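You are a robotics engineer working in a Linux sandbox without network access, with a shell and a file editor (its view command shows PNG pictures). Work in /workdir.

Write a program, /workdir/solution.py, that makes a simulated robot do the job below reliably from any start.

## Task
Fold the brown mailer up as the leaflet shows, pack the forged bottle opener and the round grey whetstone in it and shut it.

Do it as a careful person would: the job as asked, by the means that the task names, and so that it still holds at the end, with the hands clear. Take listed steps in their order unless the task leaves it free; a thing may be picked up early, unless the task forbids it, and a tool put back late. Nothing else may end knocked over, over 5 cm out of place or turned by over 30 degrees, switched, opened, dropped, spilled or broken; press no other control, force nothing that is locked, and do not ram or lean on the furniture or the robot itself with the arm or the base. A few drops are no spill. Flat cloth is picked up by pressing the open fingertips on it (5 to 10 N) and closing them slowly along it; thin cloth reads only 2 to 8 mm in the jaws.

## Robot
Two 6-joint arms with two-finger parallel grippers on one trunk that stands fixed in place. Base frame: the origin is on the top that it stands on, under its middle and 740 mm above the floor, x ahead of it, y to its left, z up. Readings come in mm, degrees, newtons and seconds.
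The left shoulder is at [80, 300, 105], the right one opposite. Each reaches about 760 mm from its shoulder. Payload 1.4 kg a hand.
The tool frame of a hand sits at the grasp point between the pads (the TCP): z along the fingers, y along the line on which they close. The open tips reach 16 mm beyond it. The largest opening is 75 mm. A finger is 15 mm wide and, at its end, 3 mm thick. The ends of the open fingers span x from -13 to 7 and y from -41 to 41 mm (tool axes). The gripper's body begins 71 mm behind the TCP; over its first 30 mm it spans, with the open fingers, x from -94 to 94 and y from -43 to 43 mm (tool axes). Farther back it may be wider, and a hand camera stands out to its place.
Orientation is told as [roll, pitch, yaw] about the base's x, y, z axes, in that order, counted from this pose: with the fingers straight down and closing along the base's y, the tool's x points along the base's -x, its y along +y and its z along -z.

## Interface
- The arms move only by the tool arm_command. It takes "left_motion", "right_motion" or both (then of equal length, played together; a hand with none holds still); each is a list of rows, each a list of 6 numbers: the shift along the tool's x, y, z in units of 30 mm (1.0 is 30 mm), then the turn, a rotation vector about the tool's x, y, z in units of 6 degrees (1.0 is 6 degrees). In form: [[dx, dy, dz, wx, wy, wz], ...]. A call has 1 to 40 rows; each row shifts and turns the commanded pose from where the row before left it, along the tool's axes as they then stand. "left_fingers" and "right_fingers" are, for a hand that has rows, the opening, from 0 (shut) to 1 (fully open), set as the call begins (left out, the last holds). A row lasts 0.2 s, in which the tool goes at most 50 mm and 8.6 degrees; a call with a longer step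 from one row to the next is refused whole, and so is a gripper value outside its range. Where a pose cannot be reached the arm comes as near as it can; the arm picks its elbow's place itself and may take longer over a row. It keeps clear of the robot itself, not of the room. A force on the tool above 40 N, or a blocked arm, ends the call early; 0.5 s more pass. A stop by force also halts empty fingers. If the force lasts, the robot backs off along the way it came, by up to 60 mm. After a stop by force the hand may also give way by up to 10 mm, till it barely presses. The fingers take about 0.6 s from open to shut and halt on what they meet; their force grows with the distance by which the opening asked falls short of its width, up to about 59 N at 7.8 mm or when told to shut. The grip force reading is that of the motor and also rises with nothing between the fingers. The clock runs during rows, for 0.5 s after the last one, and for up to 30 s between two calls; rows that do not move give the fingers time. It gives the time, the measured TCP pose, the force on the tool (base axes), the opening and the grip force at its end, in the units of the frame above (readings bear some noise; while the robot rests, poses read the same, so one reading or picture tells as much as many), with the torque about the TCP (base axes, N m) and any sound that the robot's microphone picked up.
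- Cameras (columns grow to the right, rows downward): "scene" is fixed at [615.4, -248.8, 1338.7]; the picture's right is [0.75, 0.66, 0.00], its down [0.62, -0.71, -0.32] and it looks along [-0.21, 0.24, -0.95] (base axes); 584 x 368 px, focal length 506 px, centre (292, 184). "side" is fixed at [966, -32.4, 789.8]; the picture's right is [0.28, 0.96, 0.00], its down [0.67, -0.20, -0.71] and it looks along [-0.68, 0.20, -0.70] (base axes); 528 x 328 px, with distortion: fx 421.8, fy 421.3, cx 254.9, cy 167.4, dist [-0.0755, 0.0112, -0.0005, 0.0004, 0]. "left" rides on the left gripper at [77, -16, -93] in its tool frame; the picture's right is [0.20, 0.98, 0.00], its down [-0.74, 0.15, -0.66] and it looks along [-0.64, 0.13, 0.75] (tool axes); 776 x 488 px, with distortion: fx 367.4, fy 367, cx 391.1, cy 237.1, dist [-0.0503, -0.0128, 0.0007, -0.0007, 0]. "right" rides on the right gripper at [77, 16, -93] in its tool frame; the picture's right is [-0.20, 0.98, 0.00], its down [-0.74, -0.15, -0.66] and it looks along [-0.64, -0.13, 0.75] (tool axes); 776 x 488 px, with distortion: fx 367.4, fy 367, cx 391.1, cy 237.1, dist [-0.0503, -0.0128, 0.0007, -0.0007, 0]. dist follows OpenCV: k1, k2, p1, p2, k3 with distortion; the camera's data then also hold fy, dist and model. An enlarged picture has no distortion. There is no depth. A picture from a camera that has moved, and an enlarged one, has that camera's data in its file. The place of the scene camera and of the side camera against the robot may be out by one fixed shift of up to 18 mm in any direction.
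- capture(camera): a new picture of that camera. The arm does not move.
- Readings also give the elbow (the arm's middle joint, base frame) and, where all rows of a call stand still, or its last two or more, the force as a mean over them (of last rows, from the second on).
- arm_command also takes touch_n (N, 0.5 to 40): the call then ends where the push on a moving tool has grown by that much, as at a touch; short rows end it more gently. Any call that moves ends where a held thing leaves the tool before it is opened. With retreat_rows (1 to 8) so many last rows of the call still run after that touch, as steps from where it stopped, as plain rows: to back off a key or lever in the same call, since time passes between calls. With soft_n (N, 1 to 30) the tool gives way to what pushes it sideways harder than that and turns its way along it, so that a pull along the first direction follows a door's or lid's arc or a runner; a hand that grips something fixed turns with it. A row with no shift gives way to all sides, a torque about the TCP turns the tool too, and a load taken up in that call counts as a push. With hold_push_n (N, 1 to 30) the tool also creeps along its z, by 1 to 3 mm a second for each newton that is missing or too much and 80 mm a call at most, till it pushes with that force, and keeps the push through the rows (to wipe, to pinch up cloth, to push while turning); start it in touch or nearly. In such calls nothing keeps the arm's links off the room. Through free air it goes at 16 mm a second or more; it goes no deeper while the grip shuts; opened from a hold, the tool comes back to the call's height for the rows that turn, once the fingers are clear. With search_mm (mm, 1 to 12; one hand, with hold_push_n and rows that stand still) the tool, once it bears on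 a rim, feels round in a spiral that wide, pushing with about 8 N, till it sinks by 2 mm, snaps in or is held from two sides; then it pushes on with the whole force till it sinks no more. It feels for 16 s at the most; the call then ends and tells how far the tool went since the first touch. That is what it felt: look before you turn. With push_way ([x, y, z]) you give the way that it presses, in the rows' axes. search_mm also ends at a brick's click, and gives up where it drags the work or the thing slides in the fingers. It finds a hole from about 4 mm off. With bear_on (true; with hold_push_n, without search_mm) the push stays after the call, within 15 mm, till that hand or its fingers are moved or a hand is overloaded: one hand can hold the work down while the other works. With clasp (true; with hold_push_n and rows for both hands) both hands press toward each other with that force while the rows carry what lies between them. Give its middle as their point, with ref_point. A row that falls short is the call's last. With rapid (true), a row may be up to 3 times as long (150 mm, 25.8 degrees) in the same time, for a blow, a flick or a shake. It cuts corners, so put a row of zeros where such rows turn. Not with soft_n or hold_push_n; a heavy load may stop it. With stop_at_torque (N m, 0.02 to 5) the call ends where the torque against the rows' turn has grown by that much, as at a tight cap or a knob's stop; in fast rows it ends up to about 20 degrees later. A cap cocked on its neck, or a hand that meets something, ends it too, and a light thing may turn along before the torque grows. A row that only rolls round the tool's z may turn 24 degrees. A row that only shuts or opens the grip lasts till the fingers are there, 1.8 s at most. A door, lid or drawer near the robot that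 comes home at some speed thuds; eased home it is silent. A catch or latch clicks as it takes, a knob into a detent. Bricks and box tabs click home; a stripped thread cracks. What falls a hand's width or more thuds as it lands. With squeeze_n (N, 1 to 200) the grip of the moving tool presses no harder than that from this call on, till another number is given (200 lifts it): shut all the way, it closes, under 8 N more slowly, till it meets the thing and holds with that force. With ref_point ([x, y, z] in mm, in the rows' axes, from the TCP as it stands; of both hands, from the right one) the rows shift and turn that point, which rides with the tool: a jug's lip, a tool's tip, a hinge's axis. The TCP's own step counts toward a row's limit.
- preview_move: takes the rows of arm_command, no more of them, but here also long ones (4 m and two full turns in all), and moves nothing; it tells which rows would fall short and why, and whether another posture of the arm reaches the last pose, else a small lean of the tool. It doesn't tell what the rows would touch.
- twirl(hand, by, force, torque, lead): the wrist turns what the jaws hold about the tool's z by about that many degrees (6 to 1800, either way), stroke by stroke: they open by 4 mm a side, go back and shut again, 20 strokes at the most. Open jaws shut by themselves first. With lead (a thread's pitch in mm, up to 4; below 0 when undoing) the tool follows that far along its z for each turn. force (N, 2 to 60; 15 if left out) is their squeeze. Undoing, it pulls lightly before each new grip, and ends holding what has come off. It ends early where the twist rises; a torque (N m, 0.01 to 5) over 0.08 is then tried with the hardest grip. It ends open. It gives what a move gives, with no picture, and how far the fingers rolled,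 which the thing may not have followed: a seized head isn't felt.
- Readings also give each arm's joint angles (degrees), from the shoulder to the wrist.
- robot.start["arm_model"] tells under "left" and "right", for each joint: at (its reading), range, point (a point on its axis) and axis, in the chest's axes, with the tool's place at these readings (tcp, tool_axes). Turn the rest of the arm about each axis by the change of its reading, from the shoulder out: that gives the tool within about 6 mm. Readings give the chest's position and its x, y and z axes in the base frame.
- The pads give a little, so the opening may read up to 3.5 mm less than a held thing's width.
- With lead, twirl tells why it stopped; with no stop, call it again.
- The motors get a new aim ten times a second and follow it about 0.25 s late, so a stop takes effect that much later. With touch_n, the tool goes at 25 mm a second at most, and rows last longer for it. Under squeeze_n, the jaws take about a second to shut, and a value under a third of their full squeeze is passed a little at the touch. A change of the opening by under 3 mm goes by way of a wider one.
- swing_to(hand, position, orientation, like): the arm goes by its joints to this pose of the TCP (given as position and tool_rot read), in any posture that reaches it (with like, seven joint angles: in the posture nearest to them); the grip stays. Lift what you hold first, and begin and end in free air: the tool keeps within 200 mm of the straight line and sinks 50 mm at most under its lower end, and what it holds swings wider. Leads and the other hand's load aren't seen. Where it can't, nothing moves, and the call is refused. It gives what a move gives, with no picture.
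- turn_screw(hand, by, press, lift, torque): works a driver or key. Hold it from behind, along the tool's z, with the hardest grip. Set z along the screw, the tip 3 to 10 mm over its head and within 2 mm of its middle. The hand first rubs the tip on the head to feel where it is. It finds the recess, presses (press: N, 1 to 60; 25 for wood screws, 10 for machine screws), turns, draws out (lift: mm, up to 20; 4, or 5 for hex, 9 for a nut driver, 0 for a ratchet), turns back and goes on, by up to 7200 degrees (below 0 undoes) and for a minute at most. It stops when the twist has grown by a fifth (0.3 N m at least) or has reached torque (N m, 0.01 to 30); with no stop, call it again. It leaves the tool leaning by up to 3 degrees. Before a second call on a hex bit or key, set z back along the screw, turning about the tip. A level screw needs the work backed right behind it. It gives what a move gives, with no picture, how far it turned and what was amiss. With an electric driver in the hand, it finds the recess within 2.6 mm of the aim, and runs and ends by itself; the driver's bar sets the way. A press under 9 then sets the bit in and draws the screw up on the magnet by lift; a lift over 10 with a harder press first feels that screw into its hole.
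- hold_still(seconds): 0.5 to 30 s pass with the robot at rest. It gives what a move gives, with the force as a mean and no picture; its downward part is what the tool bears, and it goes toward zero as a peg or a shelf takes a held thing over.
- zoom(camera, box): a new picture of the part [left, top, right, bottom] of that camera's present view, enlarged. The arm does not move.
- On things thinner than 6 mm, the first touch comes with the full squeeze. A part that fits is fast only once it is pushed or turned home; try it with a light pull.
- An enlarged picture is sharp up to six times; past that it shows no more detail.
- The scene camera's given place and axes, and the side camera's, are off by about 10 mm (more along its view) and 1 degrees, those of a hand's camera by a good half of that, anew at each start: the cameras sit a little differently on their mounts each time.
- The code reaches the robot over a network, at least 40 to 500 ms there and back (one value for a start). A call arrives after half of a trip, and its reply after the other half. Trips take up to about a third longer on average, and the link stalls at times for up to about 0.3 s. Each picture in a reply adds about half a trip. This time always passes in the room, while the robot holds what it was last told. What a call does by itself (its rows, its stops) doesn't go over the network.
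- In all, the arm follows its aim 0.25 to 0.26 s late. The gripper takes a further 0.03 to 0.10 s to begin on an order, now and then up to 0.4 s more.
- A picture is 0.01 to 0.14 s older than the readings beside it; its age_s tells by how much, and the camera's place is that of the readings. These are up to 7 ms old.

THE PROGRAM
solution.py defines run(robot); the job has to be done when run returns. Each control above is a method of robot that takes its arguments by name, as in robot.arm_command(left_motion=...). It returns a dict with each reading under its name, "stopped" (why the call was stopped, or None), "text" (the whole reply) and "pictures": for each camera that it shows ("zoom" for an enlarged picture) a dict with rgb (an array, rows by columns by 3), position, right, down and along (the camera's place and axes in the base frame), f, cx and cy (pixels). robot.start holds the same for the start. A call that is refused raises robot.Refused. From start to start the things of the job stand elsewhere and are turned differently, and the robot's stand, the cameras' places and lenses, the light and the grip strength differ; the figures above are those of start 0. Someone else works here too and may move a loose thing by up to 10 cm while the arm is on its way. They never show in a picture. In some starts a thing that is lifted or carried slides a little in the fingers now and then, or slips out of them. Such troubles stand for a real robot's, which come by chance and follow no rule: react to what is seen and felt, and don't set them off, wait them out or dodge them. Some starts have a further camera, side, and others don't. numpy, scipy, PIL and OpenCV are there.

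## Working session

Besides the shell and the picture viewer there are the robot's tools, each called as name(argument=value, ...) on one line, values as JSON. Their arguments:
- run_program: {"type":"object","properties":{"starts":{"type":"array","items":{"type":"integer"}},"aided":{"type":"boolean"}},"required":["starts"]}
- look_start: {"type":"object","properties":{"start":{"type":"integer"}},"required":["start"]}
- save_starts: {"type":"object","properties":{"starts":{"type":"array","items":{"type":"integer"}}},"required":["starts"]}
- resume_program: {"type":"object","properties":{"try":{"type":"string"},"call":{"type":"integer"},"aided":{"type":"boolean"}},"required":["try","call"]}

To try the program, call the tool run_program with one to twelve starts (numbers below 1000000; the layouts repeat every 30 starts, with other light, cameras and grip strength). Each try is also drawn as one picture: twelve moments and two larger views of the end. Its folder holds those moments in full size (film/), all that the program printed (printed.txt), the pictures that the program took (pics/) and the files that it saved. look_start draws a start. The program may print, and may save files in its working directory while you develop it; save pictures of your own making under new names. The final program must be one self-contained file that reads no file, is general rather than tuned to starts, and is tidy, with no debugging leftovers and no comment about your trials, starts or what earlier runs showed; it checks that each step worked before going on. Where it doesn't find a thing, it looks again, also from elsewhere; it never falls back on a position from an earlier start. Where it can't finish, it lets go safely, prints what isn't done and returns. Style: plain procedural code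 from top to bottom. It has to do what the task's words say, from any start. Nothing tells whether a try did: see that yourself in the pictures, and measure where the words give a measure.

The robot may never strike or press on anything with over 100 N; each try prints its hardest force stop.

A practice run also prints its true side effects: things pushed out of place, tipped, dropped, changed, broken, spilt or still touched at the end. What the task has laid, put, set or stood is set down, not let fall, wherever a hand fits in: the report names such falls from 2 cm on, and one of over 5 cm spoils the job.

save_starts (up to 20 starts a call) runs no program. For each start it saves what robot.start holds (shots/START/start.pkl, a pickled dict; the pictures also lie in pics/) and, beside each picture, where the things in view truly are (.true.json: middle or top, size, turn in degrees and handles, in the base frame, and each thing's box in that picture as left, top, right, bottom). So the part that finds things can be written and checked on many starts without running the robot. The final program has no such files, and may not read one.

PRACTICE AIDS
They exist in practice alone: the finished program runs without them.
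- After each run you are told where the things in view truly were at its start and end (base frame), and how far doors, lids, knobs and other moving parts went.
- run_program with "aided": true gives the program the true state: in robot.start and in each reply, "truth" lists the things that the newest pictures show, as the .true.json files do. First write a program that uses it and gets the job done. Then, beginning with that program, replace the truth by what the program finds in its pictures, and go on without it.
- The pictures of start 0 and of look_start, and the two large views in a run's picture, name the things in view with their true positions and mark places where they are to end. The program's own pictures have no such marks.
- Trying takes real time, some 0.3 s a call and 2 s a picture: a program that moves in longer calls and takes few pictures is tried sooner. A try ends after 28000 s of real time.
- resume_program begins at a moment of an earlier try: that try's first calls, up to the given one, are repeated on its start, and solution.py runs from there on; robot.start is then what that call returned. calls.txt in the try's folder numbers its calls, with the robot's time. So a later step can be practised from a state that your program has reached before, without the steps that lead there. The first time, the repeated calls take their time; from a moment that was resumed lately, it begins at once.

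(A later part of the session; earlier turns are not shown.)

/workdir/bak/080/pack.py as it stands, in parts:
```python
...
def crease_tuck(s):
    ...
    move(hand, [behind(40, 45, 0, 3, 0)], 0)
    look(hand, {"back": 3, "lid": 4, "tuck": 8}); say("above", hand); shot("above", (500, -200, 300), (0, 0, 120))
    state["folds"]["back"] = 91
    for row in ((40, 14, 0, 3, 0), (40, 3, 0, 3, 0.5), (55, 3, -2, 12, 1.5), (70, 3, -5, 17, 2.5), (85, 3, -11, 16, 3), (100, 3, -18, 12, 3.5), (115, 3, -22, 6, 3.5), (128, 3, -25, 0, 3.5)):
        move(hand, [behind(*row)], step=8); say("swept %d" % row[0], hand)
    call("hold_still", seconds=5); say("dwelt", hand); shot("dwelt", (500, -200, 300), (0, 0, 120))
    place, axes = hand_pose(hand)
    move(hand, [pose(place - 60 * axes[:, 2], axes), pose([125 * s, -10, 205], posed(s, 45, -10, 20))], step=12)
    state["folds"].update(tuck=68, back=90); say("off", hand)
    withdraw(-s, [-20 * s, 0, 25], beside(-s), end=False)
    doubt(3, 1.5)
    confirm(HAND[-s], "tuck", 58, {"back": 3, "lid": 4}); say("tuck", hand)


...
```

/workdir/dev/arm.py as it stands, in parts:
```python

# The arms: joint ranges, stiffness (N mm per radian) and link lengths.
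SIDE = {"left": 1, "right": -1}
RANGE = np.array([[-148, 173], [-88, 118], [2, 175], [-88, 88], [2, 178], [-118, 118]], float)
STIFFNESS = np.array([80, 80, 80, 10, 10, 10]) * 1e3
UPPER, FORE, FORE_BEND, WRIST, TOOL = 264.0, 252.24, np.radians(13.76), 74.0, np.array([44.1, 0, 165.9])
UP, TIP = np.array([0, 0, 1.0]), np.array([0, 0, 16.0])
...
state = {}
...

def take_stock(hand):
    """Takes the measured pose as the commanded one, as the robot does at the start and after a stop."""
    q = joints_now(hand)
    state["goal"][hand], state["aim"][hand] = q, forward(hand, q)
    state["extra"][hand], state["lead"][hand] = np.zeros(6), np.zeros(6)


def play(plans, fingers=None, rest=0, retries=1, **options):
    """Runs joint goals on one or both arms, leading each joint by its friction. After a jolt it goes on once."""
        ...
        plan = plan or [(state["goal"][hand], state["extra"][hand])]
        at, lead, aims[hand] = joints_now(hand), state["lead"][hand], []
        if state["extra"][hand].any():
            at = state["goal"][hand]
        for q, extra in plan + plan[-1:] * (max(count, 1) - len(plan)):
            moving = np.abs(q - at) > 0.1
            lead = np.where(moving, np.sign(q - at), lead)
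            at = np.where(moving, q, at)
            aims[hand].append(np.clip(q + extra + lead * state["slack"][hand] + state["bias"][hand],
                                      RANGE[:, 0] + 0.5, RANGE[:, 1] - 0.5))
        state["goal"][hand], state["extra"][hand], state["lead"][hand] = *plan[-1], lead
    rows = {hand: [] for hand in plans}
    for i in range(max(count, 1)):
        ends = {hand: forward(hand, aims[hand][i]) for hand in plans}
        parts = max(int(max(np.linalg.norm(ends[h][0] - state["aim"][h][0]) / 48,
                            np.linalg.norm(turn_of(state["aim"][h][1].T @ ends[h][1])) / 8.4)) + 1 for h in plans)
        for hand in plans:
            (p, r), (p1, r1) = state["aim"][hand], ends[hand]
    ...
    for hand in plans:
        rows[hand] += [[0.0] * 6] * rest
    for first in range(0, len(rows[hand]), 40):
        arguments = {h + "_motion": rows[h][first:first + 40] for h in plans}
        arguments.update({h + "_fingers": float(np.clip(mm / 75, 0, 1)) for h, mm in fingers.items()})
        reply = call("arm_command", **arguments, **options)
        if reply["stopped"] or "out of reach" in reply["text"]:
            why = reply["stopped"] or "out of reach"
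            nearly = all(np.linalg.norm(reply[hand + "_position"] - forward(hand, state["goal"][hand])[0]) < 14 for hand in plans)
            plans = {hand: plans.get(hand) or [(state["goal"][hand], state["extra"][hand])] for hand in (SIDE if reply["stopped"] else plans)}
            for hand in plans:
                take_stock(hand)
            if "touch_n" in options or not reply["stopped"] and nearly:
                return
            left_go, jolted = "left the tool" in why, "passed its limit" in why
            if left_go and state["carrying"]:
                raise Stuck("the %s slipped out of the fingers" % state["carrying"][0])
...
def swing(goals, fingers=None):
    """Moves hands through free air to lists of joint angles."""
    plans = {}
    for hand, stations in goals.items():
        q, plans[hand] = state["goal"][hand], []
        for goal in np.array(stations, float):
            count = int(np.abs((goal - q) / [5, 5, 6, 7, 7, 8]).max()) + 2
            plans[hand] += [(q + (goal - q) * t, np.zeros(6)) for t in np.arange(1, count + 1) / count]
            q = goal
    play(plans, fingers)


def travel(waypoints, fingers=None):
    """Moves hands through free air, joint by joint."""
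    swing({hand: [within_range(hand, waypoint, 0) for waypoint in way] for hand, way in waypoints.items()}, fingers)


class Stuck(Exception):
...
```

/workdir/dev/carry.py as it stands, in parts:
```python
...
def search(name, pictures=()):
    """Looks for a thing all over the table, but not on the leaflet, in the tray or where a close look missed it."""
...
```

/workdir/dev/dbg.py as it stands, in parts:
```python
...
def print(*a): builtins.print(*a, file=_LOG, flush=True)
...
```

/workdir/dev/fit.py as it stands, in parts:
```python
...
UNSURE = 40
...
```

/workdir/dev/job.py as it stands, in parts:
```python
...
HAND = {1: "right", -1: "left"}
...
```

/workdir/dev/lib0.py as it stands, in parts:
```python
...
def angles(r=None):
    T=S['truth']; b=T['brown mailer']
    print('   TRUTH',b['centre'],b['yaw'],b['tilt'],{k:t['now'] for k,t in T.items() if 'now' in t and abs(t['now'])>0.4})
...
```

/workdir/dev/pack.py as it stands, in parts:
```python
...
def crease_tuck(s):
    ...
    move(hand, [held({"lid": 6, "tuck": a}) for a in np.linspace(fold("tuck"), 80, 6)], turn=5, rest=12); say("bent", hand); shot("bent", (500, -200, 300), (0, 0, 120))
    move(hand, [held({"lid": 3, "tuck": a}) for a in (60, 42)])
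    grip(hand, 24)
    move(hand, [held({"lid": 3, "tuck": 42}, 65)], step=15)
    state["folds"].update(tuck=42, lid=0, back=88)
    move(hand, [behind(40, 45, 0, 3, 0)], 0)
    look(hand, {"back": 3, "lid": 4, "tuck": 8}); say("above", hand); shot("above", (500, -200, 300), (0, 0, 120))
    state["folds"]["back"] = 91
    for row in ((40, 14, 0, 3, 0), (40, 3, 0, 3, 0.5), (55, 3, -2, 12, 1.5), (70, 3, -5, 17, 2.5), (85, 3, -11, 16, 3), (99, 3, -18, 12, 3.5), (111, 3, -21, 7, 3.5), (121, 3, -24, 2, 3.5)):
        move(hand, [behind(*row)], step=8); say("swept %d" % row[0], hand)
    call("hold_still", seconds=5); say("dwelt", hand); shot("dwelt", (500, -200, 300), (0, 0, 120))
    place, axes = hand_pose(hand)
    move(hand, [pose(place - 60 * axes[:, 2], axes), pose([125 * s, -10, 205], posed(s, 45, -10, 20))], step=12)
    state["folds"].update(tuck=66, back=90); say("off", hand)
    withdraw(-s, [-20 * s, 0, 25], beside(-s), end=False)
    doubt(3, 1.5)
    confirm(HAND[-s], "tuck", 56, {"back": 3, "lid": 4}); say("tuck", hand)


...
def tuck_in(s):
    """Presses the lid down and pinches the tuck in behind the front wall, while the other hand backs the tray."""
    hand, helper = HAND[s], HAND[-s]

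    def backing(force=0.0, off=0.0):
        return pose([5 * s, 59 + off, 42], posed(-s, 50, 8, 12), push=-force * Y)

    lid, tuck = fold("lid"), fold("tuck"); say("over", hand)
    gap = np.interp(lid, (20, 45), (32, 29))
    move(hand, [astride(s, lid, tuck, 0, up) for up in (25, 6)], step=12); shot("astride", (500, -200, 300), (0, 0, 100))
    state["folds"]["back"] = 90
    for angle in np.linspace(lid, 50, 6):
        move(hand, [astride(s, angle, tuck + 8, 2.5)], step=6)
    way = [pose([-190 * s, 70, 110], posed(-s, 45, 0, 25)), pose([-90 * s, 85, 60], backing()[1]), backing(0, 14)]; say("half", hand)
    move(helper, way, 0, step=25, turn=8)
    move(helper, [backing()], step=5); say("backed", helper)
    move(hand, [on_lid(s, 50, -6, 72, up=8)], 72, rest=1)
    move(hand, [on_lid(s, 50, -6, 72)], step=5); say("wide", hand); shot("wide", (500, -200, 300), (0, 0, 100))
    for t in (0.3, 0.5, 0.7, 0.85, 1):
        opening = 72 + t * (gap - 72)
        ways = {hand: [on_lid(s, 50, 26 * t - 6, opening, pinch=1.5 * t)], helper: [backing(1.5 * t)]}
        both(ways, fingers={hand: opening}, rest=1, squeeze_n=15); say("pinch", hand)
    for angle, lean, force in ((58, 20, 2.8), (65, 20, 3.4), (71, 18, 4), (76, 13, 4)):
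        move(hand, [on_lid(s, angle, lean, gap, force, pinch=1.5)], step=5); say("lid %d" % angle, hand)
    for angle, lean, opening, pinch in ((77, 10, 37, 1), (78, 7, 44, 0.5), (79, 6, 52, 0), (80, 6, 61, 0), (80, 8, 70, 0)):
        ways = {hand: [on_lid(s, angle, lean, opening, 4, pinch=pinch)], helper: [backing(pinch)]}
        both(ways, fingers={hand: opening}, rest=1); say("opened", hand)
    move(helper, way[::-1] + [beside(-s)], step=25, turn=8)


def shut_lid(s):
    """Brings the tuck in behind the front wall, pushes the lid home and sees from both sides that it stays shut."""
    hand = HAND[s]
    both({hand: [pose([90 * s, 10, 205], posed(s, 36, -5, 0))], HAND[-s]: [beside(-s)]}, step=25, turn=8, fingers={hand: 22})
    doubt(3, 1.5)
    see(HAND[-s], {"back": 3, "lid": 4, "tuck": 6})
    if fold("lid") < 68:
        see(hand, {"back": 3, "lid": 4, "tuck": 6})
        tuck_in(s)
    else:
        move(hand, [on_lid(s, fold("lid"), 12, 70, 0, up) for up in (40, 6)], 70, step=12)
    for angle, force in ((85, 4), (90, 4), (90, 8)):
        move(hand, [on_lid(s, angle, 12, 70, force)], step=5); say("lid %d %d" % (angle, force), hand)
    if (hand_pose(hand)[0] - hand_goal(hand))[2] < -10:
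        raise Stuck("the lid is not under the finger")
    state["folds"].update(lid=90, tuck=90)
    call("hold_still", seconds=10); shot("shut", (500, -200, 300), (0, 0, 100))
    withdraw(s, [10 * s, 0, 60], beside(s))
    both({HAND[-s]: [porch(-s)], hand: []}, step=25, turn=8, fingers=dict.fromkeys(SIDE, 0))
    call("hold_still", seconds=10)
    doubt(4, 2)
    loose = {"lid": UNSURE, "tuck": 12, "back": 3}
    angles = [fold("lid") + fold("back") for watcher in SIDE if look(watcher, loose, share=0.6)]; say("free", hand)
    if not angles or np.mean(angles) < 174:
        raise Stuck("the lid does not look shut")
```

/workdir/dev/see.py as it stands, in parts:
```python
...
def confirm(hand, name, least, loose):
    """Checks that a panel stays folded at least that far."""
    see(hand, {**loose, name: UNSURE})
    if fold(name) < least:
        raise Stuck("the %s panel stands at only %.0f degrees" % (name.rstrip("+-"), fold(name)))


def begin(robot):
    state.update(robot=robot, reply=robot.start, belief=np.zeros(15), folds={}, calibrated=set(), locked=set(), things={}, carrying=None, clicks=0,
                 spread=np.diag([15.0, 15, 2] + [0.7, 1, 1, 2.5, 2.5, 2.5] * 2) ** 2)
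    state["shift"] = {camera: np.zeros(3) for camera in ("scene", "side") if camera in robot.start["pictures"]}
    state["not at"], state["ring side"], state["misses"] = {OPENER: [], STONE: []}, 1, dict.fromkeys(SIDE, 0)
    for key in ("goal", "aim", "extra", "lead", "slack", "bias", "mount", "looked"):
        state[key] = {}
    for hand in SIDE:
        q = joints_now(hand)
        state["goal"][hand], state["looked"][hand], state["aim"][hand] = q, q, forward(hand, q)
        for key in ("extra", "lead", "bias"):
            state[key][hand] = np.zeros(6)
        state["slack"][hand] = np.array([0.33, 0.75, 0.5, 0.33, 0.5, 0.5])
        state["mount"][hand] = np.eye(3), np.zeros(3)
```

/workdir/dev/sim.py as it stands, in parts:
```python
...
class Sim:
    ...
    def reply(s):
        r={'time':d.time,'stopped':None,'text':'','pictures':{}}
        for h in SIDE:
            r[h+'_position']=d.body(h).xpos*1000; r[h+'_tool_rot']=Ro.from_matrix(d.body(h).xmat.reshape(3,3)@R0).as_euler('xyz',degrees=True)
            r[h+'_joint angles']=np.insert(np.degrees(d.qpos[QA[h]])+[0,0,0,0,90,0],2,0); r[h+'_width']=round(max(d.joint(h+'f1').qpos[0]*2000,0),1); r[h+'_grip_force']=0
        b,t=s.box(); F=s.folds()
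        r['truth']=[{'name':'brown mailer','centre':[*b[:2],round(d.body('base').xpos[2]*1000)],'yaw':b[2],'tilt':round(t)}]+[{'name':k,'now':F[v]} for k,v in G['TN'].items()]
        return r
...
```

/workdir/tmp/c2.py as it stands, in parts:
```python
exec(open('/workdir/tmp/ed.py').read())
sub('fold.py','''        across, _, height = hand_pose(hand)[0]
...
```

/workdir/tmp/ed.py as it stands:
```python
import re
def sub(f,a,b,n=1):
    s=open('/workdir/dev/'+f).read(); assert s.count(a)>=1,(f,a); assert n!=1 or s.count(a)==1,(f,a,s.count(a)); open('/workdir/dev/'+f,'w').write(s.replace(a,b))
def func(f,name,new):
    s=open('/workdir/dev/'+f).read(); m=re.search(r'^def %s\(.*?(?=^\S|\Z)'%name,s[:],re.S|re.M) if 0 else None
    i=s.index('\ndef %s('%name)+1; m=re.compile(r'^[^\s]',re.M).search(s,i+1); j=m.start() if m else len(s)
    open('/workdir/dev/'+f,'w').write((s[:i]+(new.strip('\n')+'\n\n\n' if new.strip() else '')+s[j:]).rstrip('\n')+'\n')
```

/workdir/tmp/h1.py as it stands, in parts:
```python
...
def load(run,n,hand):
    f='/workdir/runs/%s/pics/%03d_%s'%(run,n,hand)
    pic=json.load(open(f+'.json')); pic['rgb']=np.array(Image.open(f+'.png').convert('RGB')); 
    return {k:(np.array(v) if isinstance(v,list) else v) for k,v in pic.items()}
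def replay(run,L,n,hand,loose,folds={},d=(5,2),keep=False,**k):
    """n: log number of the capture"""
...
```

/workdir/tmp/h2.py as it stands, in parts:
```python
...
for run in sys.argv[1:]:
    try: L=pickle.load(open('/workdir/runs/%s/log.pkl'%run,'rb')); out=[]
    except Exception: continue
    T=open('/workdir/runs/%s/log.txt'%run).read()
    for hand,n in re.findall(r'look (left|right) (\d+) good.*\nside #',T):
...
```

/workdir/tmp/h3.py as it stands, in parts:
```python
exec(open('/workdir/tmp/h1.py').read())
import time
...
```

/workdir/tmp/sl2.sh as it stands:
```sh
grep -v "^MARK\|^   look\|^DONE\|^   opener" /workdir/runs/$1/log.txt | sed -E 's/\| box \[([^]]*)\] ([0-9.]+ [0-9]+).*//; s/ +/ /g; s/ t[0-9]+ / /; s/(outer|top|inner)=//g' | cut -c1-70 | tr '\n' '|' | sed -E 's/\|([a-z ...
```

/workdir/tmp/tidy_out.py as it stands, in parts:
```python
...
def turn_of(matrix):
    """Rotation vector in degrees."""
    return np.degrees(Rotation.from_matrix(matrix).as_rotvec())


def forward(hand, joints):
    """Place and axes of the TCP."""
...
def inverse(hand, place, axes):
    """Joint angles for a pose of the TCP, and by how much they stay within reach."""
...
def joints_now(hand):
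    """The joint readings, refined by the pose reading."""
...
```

```bash
cd /workdir; F='s/chg \[[^]]*\]//; s/dq \[[^]]*\]//; s/\| box \[([^]]*)\] [0-9.]+ [0-9]+/[\1]/; s/~?(inner|top|outer|wing)-=[-0-9]+ ?//g; s/ +/ /g'; sed -n '/^MARK s8 /,/^RETRY/p' runs/081_start232/log.txt | grep -v "opener\|^MARK" | sed -E "$F" | cut -c1-150 | awk '/^ outer/{next} {print}' | head -30; bash tmp/sl2.sh 081_start232 1 62 90; bash tmp/sl2.sh 081_start231 1 16 90
```

```text
 look left 250 good 692 0.77 box [251. 7.2 -88.7] front=69(0)
holding #252 t520 L [-36 -64 30] w2 off [ 2 0 -1] [248 5 -90] be+=82 back=74 fe+=79 front=69 be-=81 fe-=85
 look right 255 good 692 0.81 box [251.3 32.7 -90.1] back=74(1)
shifted #255 t524 R [248 10 80] w24 off [ 0 0 -3] L [-39 -62 31] w2 off [ 0 -2 -2] [245 33 -92] ~be+=82 back=73 fe+=79 front=77 be-=81 fe-=85
tipped #256 t527 L [-55 -60 54] w2 off [1 0 0] [247 40 -91] ~be+=82 back=73 fe+=79 front=77 be-=81 fe-=85
lowered #258 t532 R [156 -4 19] w24 off [2 1 0] L [-39 -63 26] w2 off [-1 -3 -7] [247 31 -91] be+=82 back=73 outer+=40 top+=8 inner+=7 fe+=79 front=78
raised #259 t534 R [123 -3 47] w24 off [-1 1 2] [247 31 -91] be+=84 back=73 outer+=75 top+=1 inner+=1 fe+=85 front=77 be-=81 fe-=85
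over #261 t539 R [89 0 54] w60 off [3 2 4] L [-40 -53 27] w2 off [-2 -2 -6] [247 31 -91] be+=99 back=74 outer+=90 top+=69 inner+=25 fe+=90 front=92 be
caught #262 t540 R [83 0 54] w48 off [0 3 3] L [-40 -53 27] w2 off [-2 -2 -6] [247 31 -91] be+=99 back=74 outer+=90 top+=69 inner+=31 fe+=90 front=92 
 look left 268 good 488 0.62 box [254. 32.4 -90.8] front=81(1) back=75(0) front ear-=85(1) back ear-=83(1)
 look left 270 good 301 0.44 box [254.5 32.1 -90.8] front=80(1) back=75(1) front ear-=83(1) back ear-=84(1)
landed #271 t554 L [-94 6 53] w50 off [ 3 3 -2] [248 33 -91] be+=99 ~back=74 outer+=90 top+=69 inner+=30 fe+=90 front=87 be-=76 fe-=86
eased #272 t556 L [-94 6 53] w50 off [ 3 4 -2] R [85 1 73] w48 off [1 2 1] [248 33 -91] be+=89 ~back=74 outer+=88 top+=52 inner+=19 fe+=89 ~front=87 b
pressed #273 t557 L [-97 1 46] w38 off [ 0 -3 -5] [245 35 -88] be+=88 ~back=74 outer+=86 top+=53 inner+=19 fe+=89 ~front=87 be-=70 fe-=83
pressed #274 t558 L [-98 -3 43] w22 off [-3 -6 -3] [245 35 -88] be+=88 ~back=74 outer+=86 top+=53 inner+=19 fe+=89 ~front=87 be-=70 fe-=83
caught again #275 t560 L [-97 -3 43] w22 off [-2 -6 -3] R [81 -1 54] w48 off [-1 3 2] [245 35 -88] be+=89 ~back=74 outer+=86 top+=70 inner+=33 fe+=89 
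pinch #276 t562 R [79 1 54] w42 off [-7 5 7] [245 35 -88] be+=89 ~back=74 outer+=86 top+=69 inner+=39 fe+=89 ~front=87 be-=70 fe-=86
pinch #277 t563 R [83 2 49] w37 off [-5 6 7] [245 35 -88] be+=89 ~back=74 outer+=87 top+=65 inner+=57 fe+=89 front=92 be-=70 fe-=86
pinch #278 t564 R [90 1 44] w33 off [1 7 6] [245 35 -88] be+=91 ~back=74 outer+=89 top+=59 inner+=81 fe+=89 front=92 be-=70 fe-=86
pinch #279 t566 R [92 1 41] w30 off [2 7 9] [245 35 -88] be+=92 ~back=74 outer+=90 top+=54 inner+=97 fe+=90 front=92 be-=70 fe-=86
shut #280 t567 R [90 1 56] w20 off [-3 0 6] [244 36 -88] be+=92 ~back=74 outer+=90 top+=47 inner+=112 fe+=90 front=92 be-=70 fe-=91
roll #281 t569 R [90 1 55] w17 off [-3 0 4] [244 36 -89] be+=91 ~back=74 outer+=90 top+=45 inner+=115 fe+=90 front=92 be-=70 fe-=90
roll #282 t571 R [91 1 53] w15 off [-2 0 2] [244 36 -89] be+=90 ~back=74 outer+=90 top+=45 inner+=116 fe+=90 front=92 be-=70 fe-=90
roll #283 t573 R [92 1 49] w14 off [-1 0 -2] [244 36 -89] be+=89 ~back=74 outer+=90 top+=46 inner+=116 fe+=90 front=92 be-=70 fe-=88
roll #284 t575 R [94 2 48] w13 off [ 1 1 -3] [245 35 -88] be+=89 ~back=74 outer+=90 top+=46 inner+=117 fe+=90 ~front=92 be-=70 fe-=87
roll #285 t577 R [97 1 47] w12 off [ 4 0 -3] [244 33 -88] be+=90 ~back=74 outer+=90 top+=44 inner+=122 fe+=90 ~front=92 be-=70 fe-=84
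pinch #286 t579 R [91 0 37] w34 off [0 5 2] [244 33 -88] be+=89 ~back=74 outer+=89 top+=44 inner+=104 fe+=89 front=92 be-=69 fe-=84
pinch #287 t580 R [95 -1 33] w31 off [5 4 4] [244 33 -88] be+=90 ~back=74 outer+=89 top+=50 inner+=109 fe+=90 front=92 be-=69 fe-=84
shut #288 t581 R [91 -1 48] w15 off [-1 0 3] [244 34 -89] be+=90 ~back=74 outer+=90 top+=51 inner+=122 fe+=90 front=92 be-=69 fe-=88
roll #289 t583 R [91 -4 46] w10 off [-2 -2 2] [242 34 -90] be+=90 ~back=74 outer+=90 top+=54 inner+=124 fe+=90 front=92 be-=69 fe-=88
pinch #276 R [79 1 54] w42 off [-7 5 7] | 86.5 68.9 39.3 grip 0.3 41.9
pinch #277 R [83 2 49] w37 off [-5 6 7] | 87.4 64.8 57.3 grip 1.8 37.1
pinch #278 R [90 1 44] w33 off [1 7 6] | 88.8 59.1 80.8 grip 2.1 32.6
pinch #279 R [92 1 41] w30 off [2 7 9] | 89.9 53.7 97.1 grip 3.6 30.1
shut #280 R [90 1 56] w20 off [-3 0 6] | 90.4 47.4 111.9 grip 26.4 19.9
roll #281 R [90 1 55] w17 off [-3 0 4] | 90.3 45.4 114.7 grip 26.5 16.6
roll #282 R [91 1 53] w15 off [-2 0 2] | 89.7 45.4 115.7 grip 27.2 14.6
roll #283 R [92 1 49] w14 off [-1 0 -2] | 89.7 45.5 116.2 grip 27.2 13.8
roll #284 R [94 2 48] w13 off [ 1 1 -3] | 89.7 45.6 117.0 grip 28.5 13.1
roll #285 R [97 1 47] w12 off [ 4 0 -3] | 90.2 43.6 122.3 grip 26.3 11.8
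pinch #286 R [91 0 37] w34 off [0 5 2] | 88.6 44.4 104.3 grip 0.7 33.7
pinch #287 R [95 -1 33] w31 off [5 4 4] | 89.4 49.9 109.1 grip 1.4 31.0
shut #288 R [91 -1 48] w15 off [-1 0 3] | 90.4 51.3 122.4 grip 16.4 15.2
roll #289 R [91 -4 46] w10 off [-2 -2 2] | 90.5 53.6 123.5 grip 28.9 9.5
back #290 R [ 92 -10 40] w11 off [ 1 -6 -6] | 90.5 56.8 122.5 grip 31.6 10.9
back #291 R [ 91 -12 42] w12 off [ 0 -8 -4] | 90.5 58.4 121.0 grip 32.1 12.0
back #292 R [ 90 -14 42] w14 off [ -4 -10 -5] | 90.5 59.0 120.5 grip 32.6 13.5
back #293 R [ 90 -15 42] w15 off [ -7 -11 -5] | 90.4 59.8 119.7 grip 31.2 14.8
back #294 R [ 90 -15 41] w15 off [ -9 -11 -5] | 90.4 60.0 119.5 grip 32.4 14.9
back #295 R [ 90 -15 41] w15 off [-11 -11 -5] | 90.4 60.1 119.5 grip 31.9 14.9
flap held #300 L [-143 -2 1] w0 off [-1 -2 -1] R [ 92 -10 35] w8 off [
roll #301 R [ 92 -10 35] w8 off [ 1 -6 -11] | 90.4 58.6 120.8 grip 29.0 8.4
back #302 R [ 91 -11 36] w8 off [ 0 -8 -10] | 90.4 59.6 120.0 grip 29.4 8.5
back #303 R [ 91 -12 40] w9 off [ 0 -8 -7] | 90.4 60.8 118.8 grip 31.9 9.0
back #304 R [ 90 -12 42] w10 off [-4 -8 -4] | 90.4 62.1 117.6 grip 32.3 9.5
back #305 R [ 91 -12 44] w11 off [-6 -8 -2] | 90.4 63.7 116.0 grip 31.6 11.0
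back #306 R [ 91 -13 45] w13 off [-8 -9 -2] | 90.4 64.9 114.9 grip 33.4 12.8
back #307 R [ 92 -13 43] w16 off [-9 -9 -3] | 90.4 65.4 114.4 grip 32.9 15.6
back #308 R [ 93 -13 43] w18 off [-10 -9 -4] | 90.4 65.8 114.1 grip 31.8 17.7
roll #310 R [ 92 -11 35] w8 off [ 1 -7 -12] | 90.4 58.9 120.6 grip 29.3 8.5
back #311 R [ 91 -12 36] w9 off [ 0 -8 -11] | 90.4 59.6 119.9 grip 30.6 8.6
back #312 R [ 90 -12 40] w9 off [-1 -9 -6] | 90.4 61.1 118.5 grip 32.8 8.7
back #313 R [ 90 -12 42] w10 off [-4 -9 -5] | 90.4 63.1 116.6 grip 33.1 10.2
back #314 R [ 91 -13 42] w11 off [-6 -9 -4] | 90.4 66.6 113.3 grip 32.9 11.2
back #315 R [ 91 -13 44] w13 off [-8 -9 -3] | 90.4 67.9 112.0 grip 33.7 13.1
back #316 R [ 93 -13 43] w15 off [-8 -9 -3] | 90.4 68.8 111.2 grip 33.3 15.1
back #317 R [ 94 -13 42] w17 off [ -9 -10 -4] | 90.4 69.5 110.5 grip 33.6 17.4
opened #319 R [90 -7 48] w26 off [-1 -3 2] | 87.6 49.9 97.4 grip 0.5 26.4
home #322 R [105 -6 62] w0 off [11 -1 0] | 51.6 40.9 76.1 grip 35.4 0.0
home #325 R [100 -7 63] w0 off [ 9 -2 1] | 51.8 40.8 76.4 grip 35.9 0.0
home #328 R [95 -6 64] w0 off [ 6 -1 2] | 53.6 40.6 76.6 grip 35.6 0.0|Trouble: the side w
pinch #368 R [70 6 80] w40 off [-16 9 33] | 78.2 51.1 59.3 grip 0.0 40.5
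pinch #369 R [83 5 74] w36 off [-5 10 31] | 78.3 58.2 52.4 grip 0.1 36.3
pinch #370 R [87 6 69] w33 off [-2 11 31] | 79.0 58.9 51.2 grip 0.7 32.6
pinch #371 R [90 6 66] w30 off [ 0 12 33] | 79.2 59.2 50.7 grip 0.5 29.8
shut #372 R [108 8 78] w0 off [15 2 4] | 51.9 39.8 65.0 grip 0.2 0.5
roll #373 R [104 6 80] w0 off [11 -1 5] | 51.8 39.8 65.0 grip 0.0 0.5|Trouble: the side wa
pinch #471 R [69 -5 77] w41 off [-17 -2 30] | 80.5 54.1 61.7 grip 0.1 41.1
pinch #472 R [83 -5 72] w37 off [-4 0 29] | 81.5 58.6 56.7 grip 0.1 36.8
pinch #473 R [86 4 68] w33 off [-3 10 31] | 83.4 61.6 56.0 grip 0.2 33.2
pinch #474 R [90 10 66] w30 off [ 0 16 34] | 83.7 61.8 56.1 grip 1.0 30.2
shut #475 R [107 6 76] w0 off [14 -4 1] | 81.8 45.3 64.2 grip 0.4 0.1
roll #476 R [104 6 79] w0 off [11 -3 4] | 81.6 45.0 64.5 grip 0.4 0.1|Trouble: the side wa
pinch #248 R [80 0 53] w41 off [-6 4 7] | 82.1 84.7 27.8 grip 0.2 40.9
pinch #249 R [85 0 51] w37 off [-2 4 9] | 83.4 74.9 48.5 grip 0.6 37.1
pinch #250 R [89 -1 44] w32 off [1 4 6] | 87.5 77.5 65.0 grip 1.5 31.5
pinch #251 R [92 -2 38] w30 off [2 4 6] | 88.8 86.9 69.4 grip 1.0 29.9
shut #252 R [91 -1 53] w15 off [-2 1 7] | 90.4 71.0 101.3 grip 18.4 15.3
roll #253 R [92 -1 54] w9 off [-1 1 7] | 90.4 60.9 118.7 grip 28.2 8.9
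back #254 R [92 -5 48] w11 off [ 1 -4 -5] | 90.4 67.5 112.4 grip 30.4 10.6
back #255 R [92 -6 49] w12 off [ 0 -5 -5] | 90.4 74.3 105.9 grip 31.5 12.3| REMARK 256 ['h
back #256 R [92 -6 50] w14 off [-3 -5 -4] | 90.4 79.5 100.8 grip 30.8 13.7
opened #257 R [95 -1 54] w26 off [3 0 1] | 89.6 78.7 100.5 grip 0.0 26.2
home #260 R [97 -9 64] w0 off [ 3 -4 2] | 89.6 78.7 100.5 grip 38.1 0.1
home #263 R [92 -8 64] w0 off [ 1 -3 2] | 90.1 91.0 89.5 grip 37.8 0.1
home #266 R [91 -8 63] w0 off [ 2 -3 1] | 89.9 94.5 85.9 grip 38.8 0.1
pinch #292 L [-77 -4 53] w41 off [10 0 6] | 87.6 98.4 9.9 grip 0.4 40.7
pinch #293 L [-83 -3 50] w37 off [4 2 7] | 88.1 98.9 22.0 grip 0.4 36.7
pinch #294 L [-91 -2 44] w32 off [-2 3 6] | 89.4 98.5 43.9 grip 3.1 31.6
```

```bash
cd /workdir; cat > tmp/q9.py <<'E'
import pickle,sys
exec(open('/workdir/dev/clear.py').read())
L=pickle.load(open('/workdir/runs/081_start133/log.pkl','rb'))
for n,name,r,S in L:
    if n in (160,171,181,182,183,184,187,188,189,191,194,205,206,238,243,253):
        state.update(S); h='right'; q=joints_now(h); p,R=forward(h,q); a,A=S['aim'][h]
        print(n,name[:4],'q',q,'aimq-q',inverse(h,a,A)[0]-q,'rel',A.T@(p-a),turn_of(A.T@R),'lead',S['lead'][h]*S['slack'][h]+S['bias'][h])
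E
python3 tmp/q9.py; sed -n '/^def rise/,/^def best_spots/p' dev/job.py | head -60; grep -n "bias\|slack" dev/job.py dev/fold.py dev/carry.py dev/pack.py
```

```text
160 capt q [ 84.4 -12.  137.9  21.2  99.3 -11.7] aimq-q [ 0.1  0.5  0.4 -0.5  0.2 -0.5] rel [-2.5 -0.5 -2.7] [-0.1 -0.4  0.6] lead [ 0.3  0.8  0.5 -0.3  0.5 -0.5]
171 arm_ q [ 63.6 -25.3 152.6   2.6  75.5 -24.4] aimq-q [-0.4  0.9 -0.3  0.5  0.7  0.7] rel [-4.4  2.1 -1.3] [-0.4 -1.3 -1.2] lead [-0.3  0.8 -0.5  0.3  0.5  0.5]
181 arm_ q [ 22.3  46.5  61.9  85.8  26.8 -51.9] aimq-q [ 0.1  3.1  0.8 -4.1  7.6 -2.8] rel [-26.6  38.6 -11.5] [-4.6 -6.1  3. ] lead [-0.3  0.8 -0.5  0.3 -0.5 -0.5]
182 hold q [ 22.2  46.6  61.8  85.8  26.7 -51.9] aimq-q [ 0.1  3.   0.9 -4.1  7.7 -2.8] rel [-26.7  38.1 -11.5] [-4.6 -6.2  3. ] lead [-0.3  0.8 -0.5  0.3 -0.5 -0.5]
183 arm_ q [ 62.1 -21.8 148.8   5.1  66.4 -15.2] aimq-q [0.3 1.1 1.1 0.3 1.1 1.1] rel [-15.2  -1.3  -3.5] [-0.3 -2.5 -1.9] lead [ 0.3  0.8  0.5 -0.3  0.5  0.5]
184 arm_ q [ 58.8 -20.9 150.2   1.6  71.4 -28.3] aimq-q [-0.4  0.9  0.9  0.9  1.1  0.1] rel [-16.1  -1.9  -1.7] [-0.1 -2.9 -1.1] lead [-0.3  0.8  0.5 -0.3  0.5 -0.5]
187 arm_ q [ 58.7 -20.9 150.2   1.6  71.4 -28.4] aimq-q [-0.2  0.9  0.9  1.   1.1  0.2] rel [-15.8  -2.6  -1.7] [ 0.  -2.9 -1.2] lead [-0.3  0.8  0.5 -0.3  0.5 -0.5]
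188 arm_ q [ 58.7 -20.9 150.3   1.5  71.  -28.4] aimq-q [-0.3  0.9  0.8  1.   1.5  0.2] rel [-15.9  -1.2  -1.5] [-0.4 -3.  -1.2] lead [-0.3  0.8  0.5 -0.3  0.5 -0.5]
189 arm_ q [ 52.7 -42.  152.4  21.4  68.4 -33.4] aimq-q [ 1.8  1.5 -4.1  1.3  1.2  0.9] rel [20.6  5.5  2.9] [-0.2  0.7  0.7] lead [-0.3 -0.8 -0.5  0.3 -0.5 -0.5]
191 arm_ q [ 72.8 -12.7 141.7  12.8  90.8 -23. ] aimq-q [ 0.3  1.5 -3.5  2.6 -0.3 -0.2] rel [11.9  2.2  1.4] [ 0.7 -0.3  0.4] lead [-0.3  0.8  0.5 -0.3 -0.5 -0.5]
194 arm_ q [ 67.7 -15.6 130.2  26.8  88.  -27.1] aimq-q [ 1.   1.  -4.5  2.7  0.4  0.8] rel [19.3  4.   7.4] [-0.2  0.8 -0.1] lead [ 0.3 -0.8 -0.5  0.3  0.5  0.5]
205 capt q [-2.5 -7.9 69.1 66.  88.7 -1.2] aimq-q [ 2.1  3.6 -7.6  3.7  1.8  1.7] rel [15.2 -8.6  4.8] [-0.1  0.3 -0.4] lead [-0.3  0.8 -0.5 -0.3  0.5  0.5]
206 arm_ q [ 20.7 -14.8 121.4  58.2  73.7 -27.9] aimq-q [ 2.8  0.6 -3.2  1.8  0.8  2.6] rel [12.2 -8.4  7.5] [-0.1 -0.   0.1] lead [ 0.3 -0.8  0.5 -0.3  0.5  0.5]
238 arm_ q [ 66.4 -17.4 131.7  26.9  87.5 -28.4] aimq-q [ 0.8  1.4 -4.9  3.   0.3  0.9] rel [19.4  5.2  7.4] [-0.1  0.6 -0.3] lead [ 0.3 -0.8 -0.5  0.3  0.5  0.5]
243 arm_ q [ -6.4 -20.5 150.1  43.8  45.8   9. ] aimq-q [ 4.2 -3.  -1.2  0.5  0.5  5.2] rel [ -3.1 -16.8   0.8] [ 0.  -0.3  0.3] lead [ 0.3 -0.8  0.5 -0.3  0.5  0.5]
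253 arm_ q [ 17.3 -10.3 119.2  58.9  73.7 -33. ] aimq-q [ 2.5  0.2 -3.2  2.8  0.7  1.5] rel [ 9.8 -8.1  9.6] [ 0.1 -0.5  0.8] lead [ 0.3 -0.8  0.5  0.3  0.5 -0.5]
def rise():
    """Takes both hands straight up, above all that stands on the table, and ahead of their shoulders."""
    ways = {}
    for hand in SIDE:
        place, axes = hand_pose(hand)
        back = facing(hand, place, 0, 0)[:, 0]
        stations = [(z, spin(np.cross(UP, back), tilt) @ axes) for z, tilt in ((140, 8), (220, 24), (320, 44))]
        ways[hand] = [pose([*place[:2], z], leaned) for z, leaned in stations if place[2] < 200]
    both(ways, step=30)
    swing({hand: [ALOFT] for hand in SIDE})


def on_card(point, margin=14):
    ring = point[:2] + margin * np.array([(np.cos(a), np.sin(a)) for a in np.arange(12) * np.pi / 6] + [(0, 0)])
    return np.any([inside(name, ring, 0.1) for name in NAMES], 0).all()


def slide(grips, goal):
    """Slides the flat mailer toward (x, y, yaw) under one fingertip or two: {hand: point of the card}."""
    force, creep = 8.0, 1.2
    bear_down({hand: (p, facing(hand, p)) for hand, p in grips.items()}, force)
    middle, angle = np.mean(list(grips.values()), 0), wrapped(goal[2] - state["belief"][2])
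    shift = to_box([*goal[:2], 0] + spin(UP, goal[2]) @ middle) - middle
    count = int(max(np.linalg.norm(shift) / 14, abs(angle) / 4)) + 2
    ways = {}
    for hand, p in grips.items():
        path = [middle + t * shift + spin(UP, t * angle) @ (p - middle) - UP for t in np.linspace(0, creep, count + 1)]
        ways[hand] = [pose(b, facing(hand, b), push=force * (0.5 * unit(b - a + 1e-6) - UP)) for a, b in zip(path, path[1:])]
    both(ways, step=50, turn=30)
    lift(*grips)
    state["belief"][:3] = goal
    find_flat(grips)


def find_flat(hands):
    """Finds the flat mailer again near where it was thought to be, under these hands."""
    expected = state["belief"][:3].copy()
    for camera in ["scene", *hands]:
        found, _ = find_mailer(picture(camera), expected, 130, expected[2] + np.arange(-40, 41, 2))
        if found is not None:
            state["belief"][:3] = found
            doubt(12, 3)
            if any(look(hand, reaches=WIDE, share=0.55) for hand in hands):
                if camera == "scene":
                    state["shift"][camera][:2] += state["belief"][:2] - found[:2]
                return
    raise Stuck("the mailer is not where it was expected")


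def hover(grips):
    """Brings hands over points of the flat card, looks, and shuts the fingers."""
    known = {hand: hand in state["calibrated"] for hand in grips}
    travel({hand: [pose(p + 45 * UP, facing(hand, p))] for hand, p in grips.items()}, {hand: 0 if known[hand] else 75 for hand in grips})
    state["calibrated"] |= {hand for hand in grips if not known[hand] and find_mount(hand)}
    if not any([look(hand, reaches=WIDE, share=0.55) for hand in grips]):
        find_flat(grips)
    if not all(known.values()):
        play({hand: [] for hand in grips}, {hand: 0 for hand in grips}, 2)
```

```bash
cd /workdir; python3 - <<'E'
import glob,re
for d in sorted(glob.glob('runs/081*')+glob.glob('runs/078*')+glob.glob('runs/074*')):
    T=open(d+'/log.txt').read()
    m=re.search(r'look left \d+ good \d+ (\S+).*front=(\d+).*back=(\d+).*front ear-=(\d+).*back ear-=(\d+).*\n(landed.*)\n(eased.*)\n(?:.*REMARK.*\n)?(pressed.*)\n(?:.*REMARK.*\n)?(pressed.*)\n',T)
    if not m: continue
    def f(l):
        a=re.search(r'L \[([^]]*)\] (w\d+) off \[([^]]*)\]',l); g=lambda k:(re.search(r'[ ~]%s=(\d+)'%k,l) or [0,'?'])[1]
        return '[%s] %s (%s) f%s/%s b%s/%s'%(' '.join(a[1].split()),a[2],' '.join(a[3].split()),g('front'),g('fe-'),g('back'),g('be-'))
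    print(d[5:].replace('_start',':'),'/'.join(m.groups()[:5]),'|',f(m[6]),'|',f(m[9]))
E
```

```text
074:140 0.44/81/75/82/84 | [-99 2 57] w49 (-2 -1 2) f82/83 b74/82 | [-100 -3 48] w24 (-5 -6 2) f82/84 b74/81
074:141 0.62/81/75/81/81 | [-98 1 56] w50 (0 -2 1) f82/81 b74/79 | [-103 -2 47] w24 (-8 -5 0) f82/80 b74/74
074:144 0.35/82/75/81/85 | [-98 2 58] w49 (-1 -1 3) f83/82 b74/83 | [-101 -3 48] w25 (-5 -6 2) f83/82 b74/80
074:146 0.59/80/75/82/84 | [-97 1 57] w50 (0 -1 2) f80/83 b74/82 | [-94 -1 50] w25 (1 -4 3) f80/91 b74/89
074:147 0.55/80/76/80/79 | [-101 1 56] w51 (-2 -2 1) f80/80 b74/79 | [-101 -3 46] w23 (-6 -6 0) f80/84 b74/80
074:148 0.58/81/74/81/82 | [-99 1 56] w50 (-2 -2 1) f81/80 b73/80 | [-100 -2 47] w21 (-4 -5 1) f81/82 b73/81
074:152 0.38/81/74/79/79 | [-102 2 56] w51 (-3 -2 1) f82/81 b72/76 | [-106 -4 45] w25 (-11 -7 -2) f82/80 b72/72
074:165 0.39/79/73/82/82 | [-99 2 57] w52 (-2 -1 2) f80/82 b72/80 | [-100 -1 49] w24 (-4 -4 3) f80/84 b72/81
074:166 0.61/83/73/81/86 | [-96 6 57] w51 (1 1 2) f82/80 b72/84 | [-96 1 49] w24 (0 -1 3) f82/82 b72/85
074:169 0.37/81/74/82/78 | [-99 0 57] w51 (-1 -3 2) f82/82 b74/77 | [-101 -2 48] w23 (-5 -5 2) f82/83 b74/80
078:170 0.38/82/75/84/83 | [-94 5 57] w49 (2 2 3) f83/85 b74/83 | [-90 3 47] w22 (5 0 1) f83/76 b74/93
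078:171 0.61/82/73/81/77 | [-101 4 56] w52 (-2 0 1) f82/81 b72/75 | [-101 -3 47] w24 (-6 -5 1) f82/83 b72/76
078:172 0.41/82/75/81/83 | [-96 2 57] w49 (1 -1 3) f83/82 b73/82 | [-96 -2 49] w24 (-1 -5 2) f83/86 b73/83
078:173 0.39/82/73/79/77 | [-102 3 56] w52 (-2 -2 1) f83/81 b72/76 | [-102 -3 46] w23 (-6 -6 0) f83/84 b72/79
078:174 0.47/81/74/82/80 | [-99 1 56] w50 (-1 -2 1) f82/83 b72/77 | [-104 -5 45] w22 (-9 -7 -1) f82/81 b72/73
078:177 0.55/82/75/82/82 | [-96 1 56] w48 (1 -3 2) f82/83 b74/83 | [-98 -2 49] w24 (-2 -4 2) f82/84 b74/83
078:180 0.36/82/75/79/78 | [-102 -2 54] w50 (-3 -5 0) f82/82 b73/76 | [-102 -6 46] w24 (-7 -8 -1) f82/85 b73/78
078:182 0.39/82/74/79/82 | [-100 2 55] w50 (-2 -2 1) f83/81 b72/79 | [-103 -3 46] w22 (-8 -6 -1) f83/81 b72/76
078:196 0.40/82/72/81/74 | [-103 5 55] w53 (-3 0 1) f83/80 b73/74 | [-104 0 47] w23 (-9 -3 1) f83/80 b73/76
081:130 0.42/83/75/80/82 | [-98 4 57] w49 (0 1 2) f83/82 b74/80 | [-99 -1 48] w24 (-4 -4 2) f83/84 b74/80
081:182 0.42/81/76/80/84 | [-98 -3 55] w49 (-1 -5 0) f82/81 b74/82 | [-101 -3 47] w25 (-5 -6 1) f82/84 b74/81
081:200 0.48/80/73/82/76 | [-103 2 56] w53 (-3 -2 0) f80/83 b72/76 | [-104 -2 47] w25 (-8 -4 0) f80/83 b72/77
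081:220 0.37/82/75/81/85 | [-95 4 58] w49 (2 1 3) f83/82 b74/84 | [-94 -2 50] w25 (1 -4 3) f83/86 b74/84
081:230 0.40/81/73/80/72 | [-106 1 55] w54 (-5 -3 0) f82/82 b73/73 | [-107 -3 46] w23 (-12 -5 -1) f82/80 b73/75
081:231 0.64/82/75/82/83 | [-97 4 57] w48 (0 0 2) f83/82 b74/80 | [-98 -2 48] w24 (-3 -4 2) f83/83 b74/77
081:232 0.44/80/75/83/84 | [-94 6 53] w50 (3 3 -2) f87/86 b74/76 | [-98 -3 43] w22 (-3 -6 -3) f87/83 b74/70
081:233 0.40/81/75/84/83 | [-96 2 58] w49 (0 -1 3) f81/84 b74/83 | [-90 0 51] w24 (5 -2 4) f81/96 b74/97
081:97 0.42/81/74/81/80 | [-100 2 57] w51 (-1 -1 2) f82/82 b73/78 | [-103 -4 46] w24 (-8 -7 0) f82/82 b73/76
```

```bash
cd /workdir; python3 - <<'E'
exec(open('/workdir/tmp/ed.py').read())
sub('pack.py','(99, 3, -18, 12, 3.5), (111, 3, -21, 7, 3.5), (121, 3, -24, 2, 3.5))','(100, 3, -18, 12, 3.5), (114, 3, -22, 6, 3.5), (125.5, 3, -24.6, 0.8, 3.5))')
sub('pack.py','update(tuck=66, back=90)','update(tuck=68, back=90)')
sub('pack.py','confirm(HAND[-s], "tuck", 56,','confirm(HAND[-s], "tuck", 60,')
sub('pack.py','gap = np.interp(lid, (20, 45), (32, 29))','gap = np.interp(tuck, (62, 78), (28, 31.5))')
sub('pack.py','''    loose = {"lid": UNSURE, "tuck": 12, "back": 3}
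''','''    loose = {"lid": UNSURE, "tuck": UNSURE, "back": 3}
''')
func('arm.py','take_stock','''def take_stock(hand, lead):
    """Takes the measured pose for the commanded one, led by the joints' friction in these directions."""
    q = joints_now(hand)
    state["goal"][hand], state["aim"][hand] = q, forward(hand, q + lead * SLACK)
    state["extra"][hand], state["lead"][hand] = np.zeros(6), lead


def off_goal(hand):
    return np.linalg.norm(state["reply"][hand + "_position"] - forward(hand, state["goal"][hand])[0])
''')
sub('arm.py','''np.clip(q + extra + lead * state["slack"][hand] + state["bias"][hand],
                                      RANGE[:, 0] + 0.5, RANGE[:, 1] - 0.5))''','''np.clip(q + extra + lead * SLACK, RANGE[:, 0] + 0.5, RANGE[:, 1] - 0.5))''')
sub('arm.py','''all(np.linalg.norm(reply[hand + "_position"] - forward(hand, state["goal"][hand])[0]) < 14 for hand in plans)''','all(off_goal(hand) < 14 for hand in plans)')
sub('arm.py','                take_stock(hand)\n','                take_stock(hand, state["lead"][hand] * (not reply["stopped"]))\n')
sub('arm.py','''# The arms: joint ranges, stiffness (N mm per radian) and link lengths.''','''# The arms: joint ranges, stiffness (N mm per radian), lag from friction (degrees) and link lengths.''')
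sub('arm.py','''UPPER, FORE, FORE_BEND''','''SLACK = np.array([0.33, 0.75, 0.5, 0.33, 0.5, 0.5])
UPPER, FORE, FORE_BEND''')
sub('arm.py','''    play(plans, fingers)

''','''    play(plans, fingers)
    for hand, plan in plans.items():
        if off_goal(hand) > 10:
            print("   HEAL", hand, off_goal(hand))
            take_stock(hand, state["lead"][hand])
            play({hand: plan[-1:]}, rest=1)

''')
sub('arm.py','''"""Moves hands through free air to lists of joint angles."""''','''"""Moves hands through free air to lists of joint angles, and makes up for a hand that ends well off its goal."""''')
sub('see.py','''"lead", "slack", "bias", "mount"''','''"lead", "mount"''')
sub('see.py','''        for key in ("extra", "lead", "bias"):
            state[key][hand] = np.zeros(6)
        state["slack"][hand] = np.array([0.33, 0.75, 0.5, 0.33, 0.5, 0.5])
''','''        state["extra"][hand], state["lead"][hand] = np.zeros(6), np.zeros(6)
''')
E
grep -n "take_stock\|\"slack\"\|\"bias\"" dev/{arm,see,job,fold,carry,pack,main,find}.py
cat > tmp/q10.py <<'E'
import pickle,sys,glob
exec(open('/workdir/dev/clear.py').read())
for d in sorted(glob.glob('/workdir/runs/081*')):
    L=pickle.load(open(d+'/log.pkl','rb')); E=[]
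    for n,name,r,S in L:
        if name!='arm_command' or r['stopped']: continue
        for h in SIDE:
            p=np.array(r[h+'_position'])
            if p[2]>85 and not S['extra'][h].any() and not 0.8<r[h+'_width']<8: E.append((round(np.linalg.norm(p-forward(h,S['goal'][h])[0])),n,h[0]))
    e=np.array([x[0] for x in E]); print(d[-3:],np.percentile(e,[50,90,99]),[x for x in E if x[0]>9][:7])
E
cat > tmp/h4.py <<'E'
exec(open('/workdir/tmp/h1.py').read())
for run in sys.argv[1:]:
    L=pickle.load(open('/workdir/runs/%s/log.pkl'%run,'rb'))
    m=re.findall(r'look left (\d+) .*\n   look right (\d+) .*\nfree #',open('/workdir/runs/%s/log.txt'%run).read())
    if not m or int(m[-1][1])>L[-1][0]: continue
    loose={'lid':UNSURE,'tuck':UNSURE,'back':3}; o=[]
    for k,(hand,n) in enumerate(zip(('left','right'),m[-1])):
        f=replay(run,L,int(n),hand,loose,dict(lid=90,tuck=90),d=(4,2),keep=k,share=0.3)
        o.append(f and '%.2f '%f['share']+'/'.join('%.0f'%f['folds'][k] for k in loose))
    print(run,o,flush=True)
E
(timeout 60 python3 tmp/h4.py 081_start{130,180,217,97,231} > tmp/o1.txt 2>&1 & (timeout 20 python3 tmp/q10.py; timeout 40  python3 tmp/h4.py 078_start182 081_start{220,233}) > tmp/o2.txt 2>&1; wait); cat tmp/o1.txt tmp/o2.txt
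```

```text
dev/arm.py:173:def take_stock(hand, lead):
dev/arm.py:222:                take_stock(hand, state["lead"][hand] * (not reply["stopped"]))
dev/arm.py:252:            take_stock(hand, state["lead"][hand])
081_start130 ['0.70 89/87/94', '0.73 85/91/95']
081_start180 ['0.60 89/86/91', '0.70 89/87/91']
081_start217 ['0.87 86/88/91', '0.84 86/89/91']
081_start97 ['0.83 86/87/91', '0.81 86/89/92']
081_start231 ['0.83 86/87/91', '0.82 85/89/92']
130 [3. 5. 7.] []
133 [  6.   18.  222.2] [(16, 189, 'r'), (15, 194, 'r'), (13, 197, 'r'), (18, 198, 'r'), (17, 199, 'r'), (17, 200, 'r'), (17, 201, 'r')]
180 [2. 5. 7.] []
182 [3. 5. 7.] [(12, 341, 'l')]
200 [3.  6.  8.4] [(10, 347, 'l'), (16, 350, 'l'), (10, 375, 'l')]
217 [3. 5. 9.] [(10, 43, 'r'), (10, 59, 'l'), (10, 66, 'l')]
220 [3. 5. 7.] []
230 [ 3.  7. 10.] [(10, 127, 'l'), (10, 128, 'l'), (10, 130, 'l'), (10, 132, 'l'), (10, 133, 'l'), (10, 134, 'l'), (10, 135, 'l')]
231 [3. 6. 8.] []
232 [ 4.  21.9 53. ] [(13, 320, 'r'), (21, 332, 'r'), (27, 333, 'r'), (28, 334, 'r'), (28, 335, 'r'), (28, 336, 'r'), (27, 337, 'r')]
233 [3.  5.1 8. ] [(10, 43, 'r'), (11, 360, 'l')]
t97 [3. 6. 7.] []
078_start182 ['0.86 78/94/91', '0.85 78/95/91']
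081_start220 ['0.85 89/86/90', '0.83 86/89/92']
081_start233 ['0.80 90/87/90', '0.79 87/88/92']
```

```bash
cd /workdir; grep -n "REMARK" runs/081_start232/log.txt | cut -c1-230 | head -5; python3 - <<'E'
from PIL import Image
import glob
fs=sorted(glob.glob('runs/081_start180/fit_*.jpg'))[-2:]+sorted(glob.glob('runs/081_start130/fit_*.jpg'))[-2:]
o=Image.new('RGB',(1164,732))
for i,f in enumerate(fs): o.paste(Image.open(f).convert('RGB').resize((582,366)),(582*(i%2),366*(i//2)))
o.save('tmp/v.png')
E
```

```text
14:   REMARK 65 ['stopped in row 8 (left hand): the held thing left the tool; the commanded pose is now the measured one']
```

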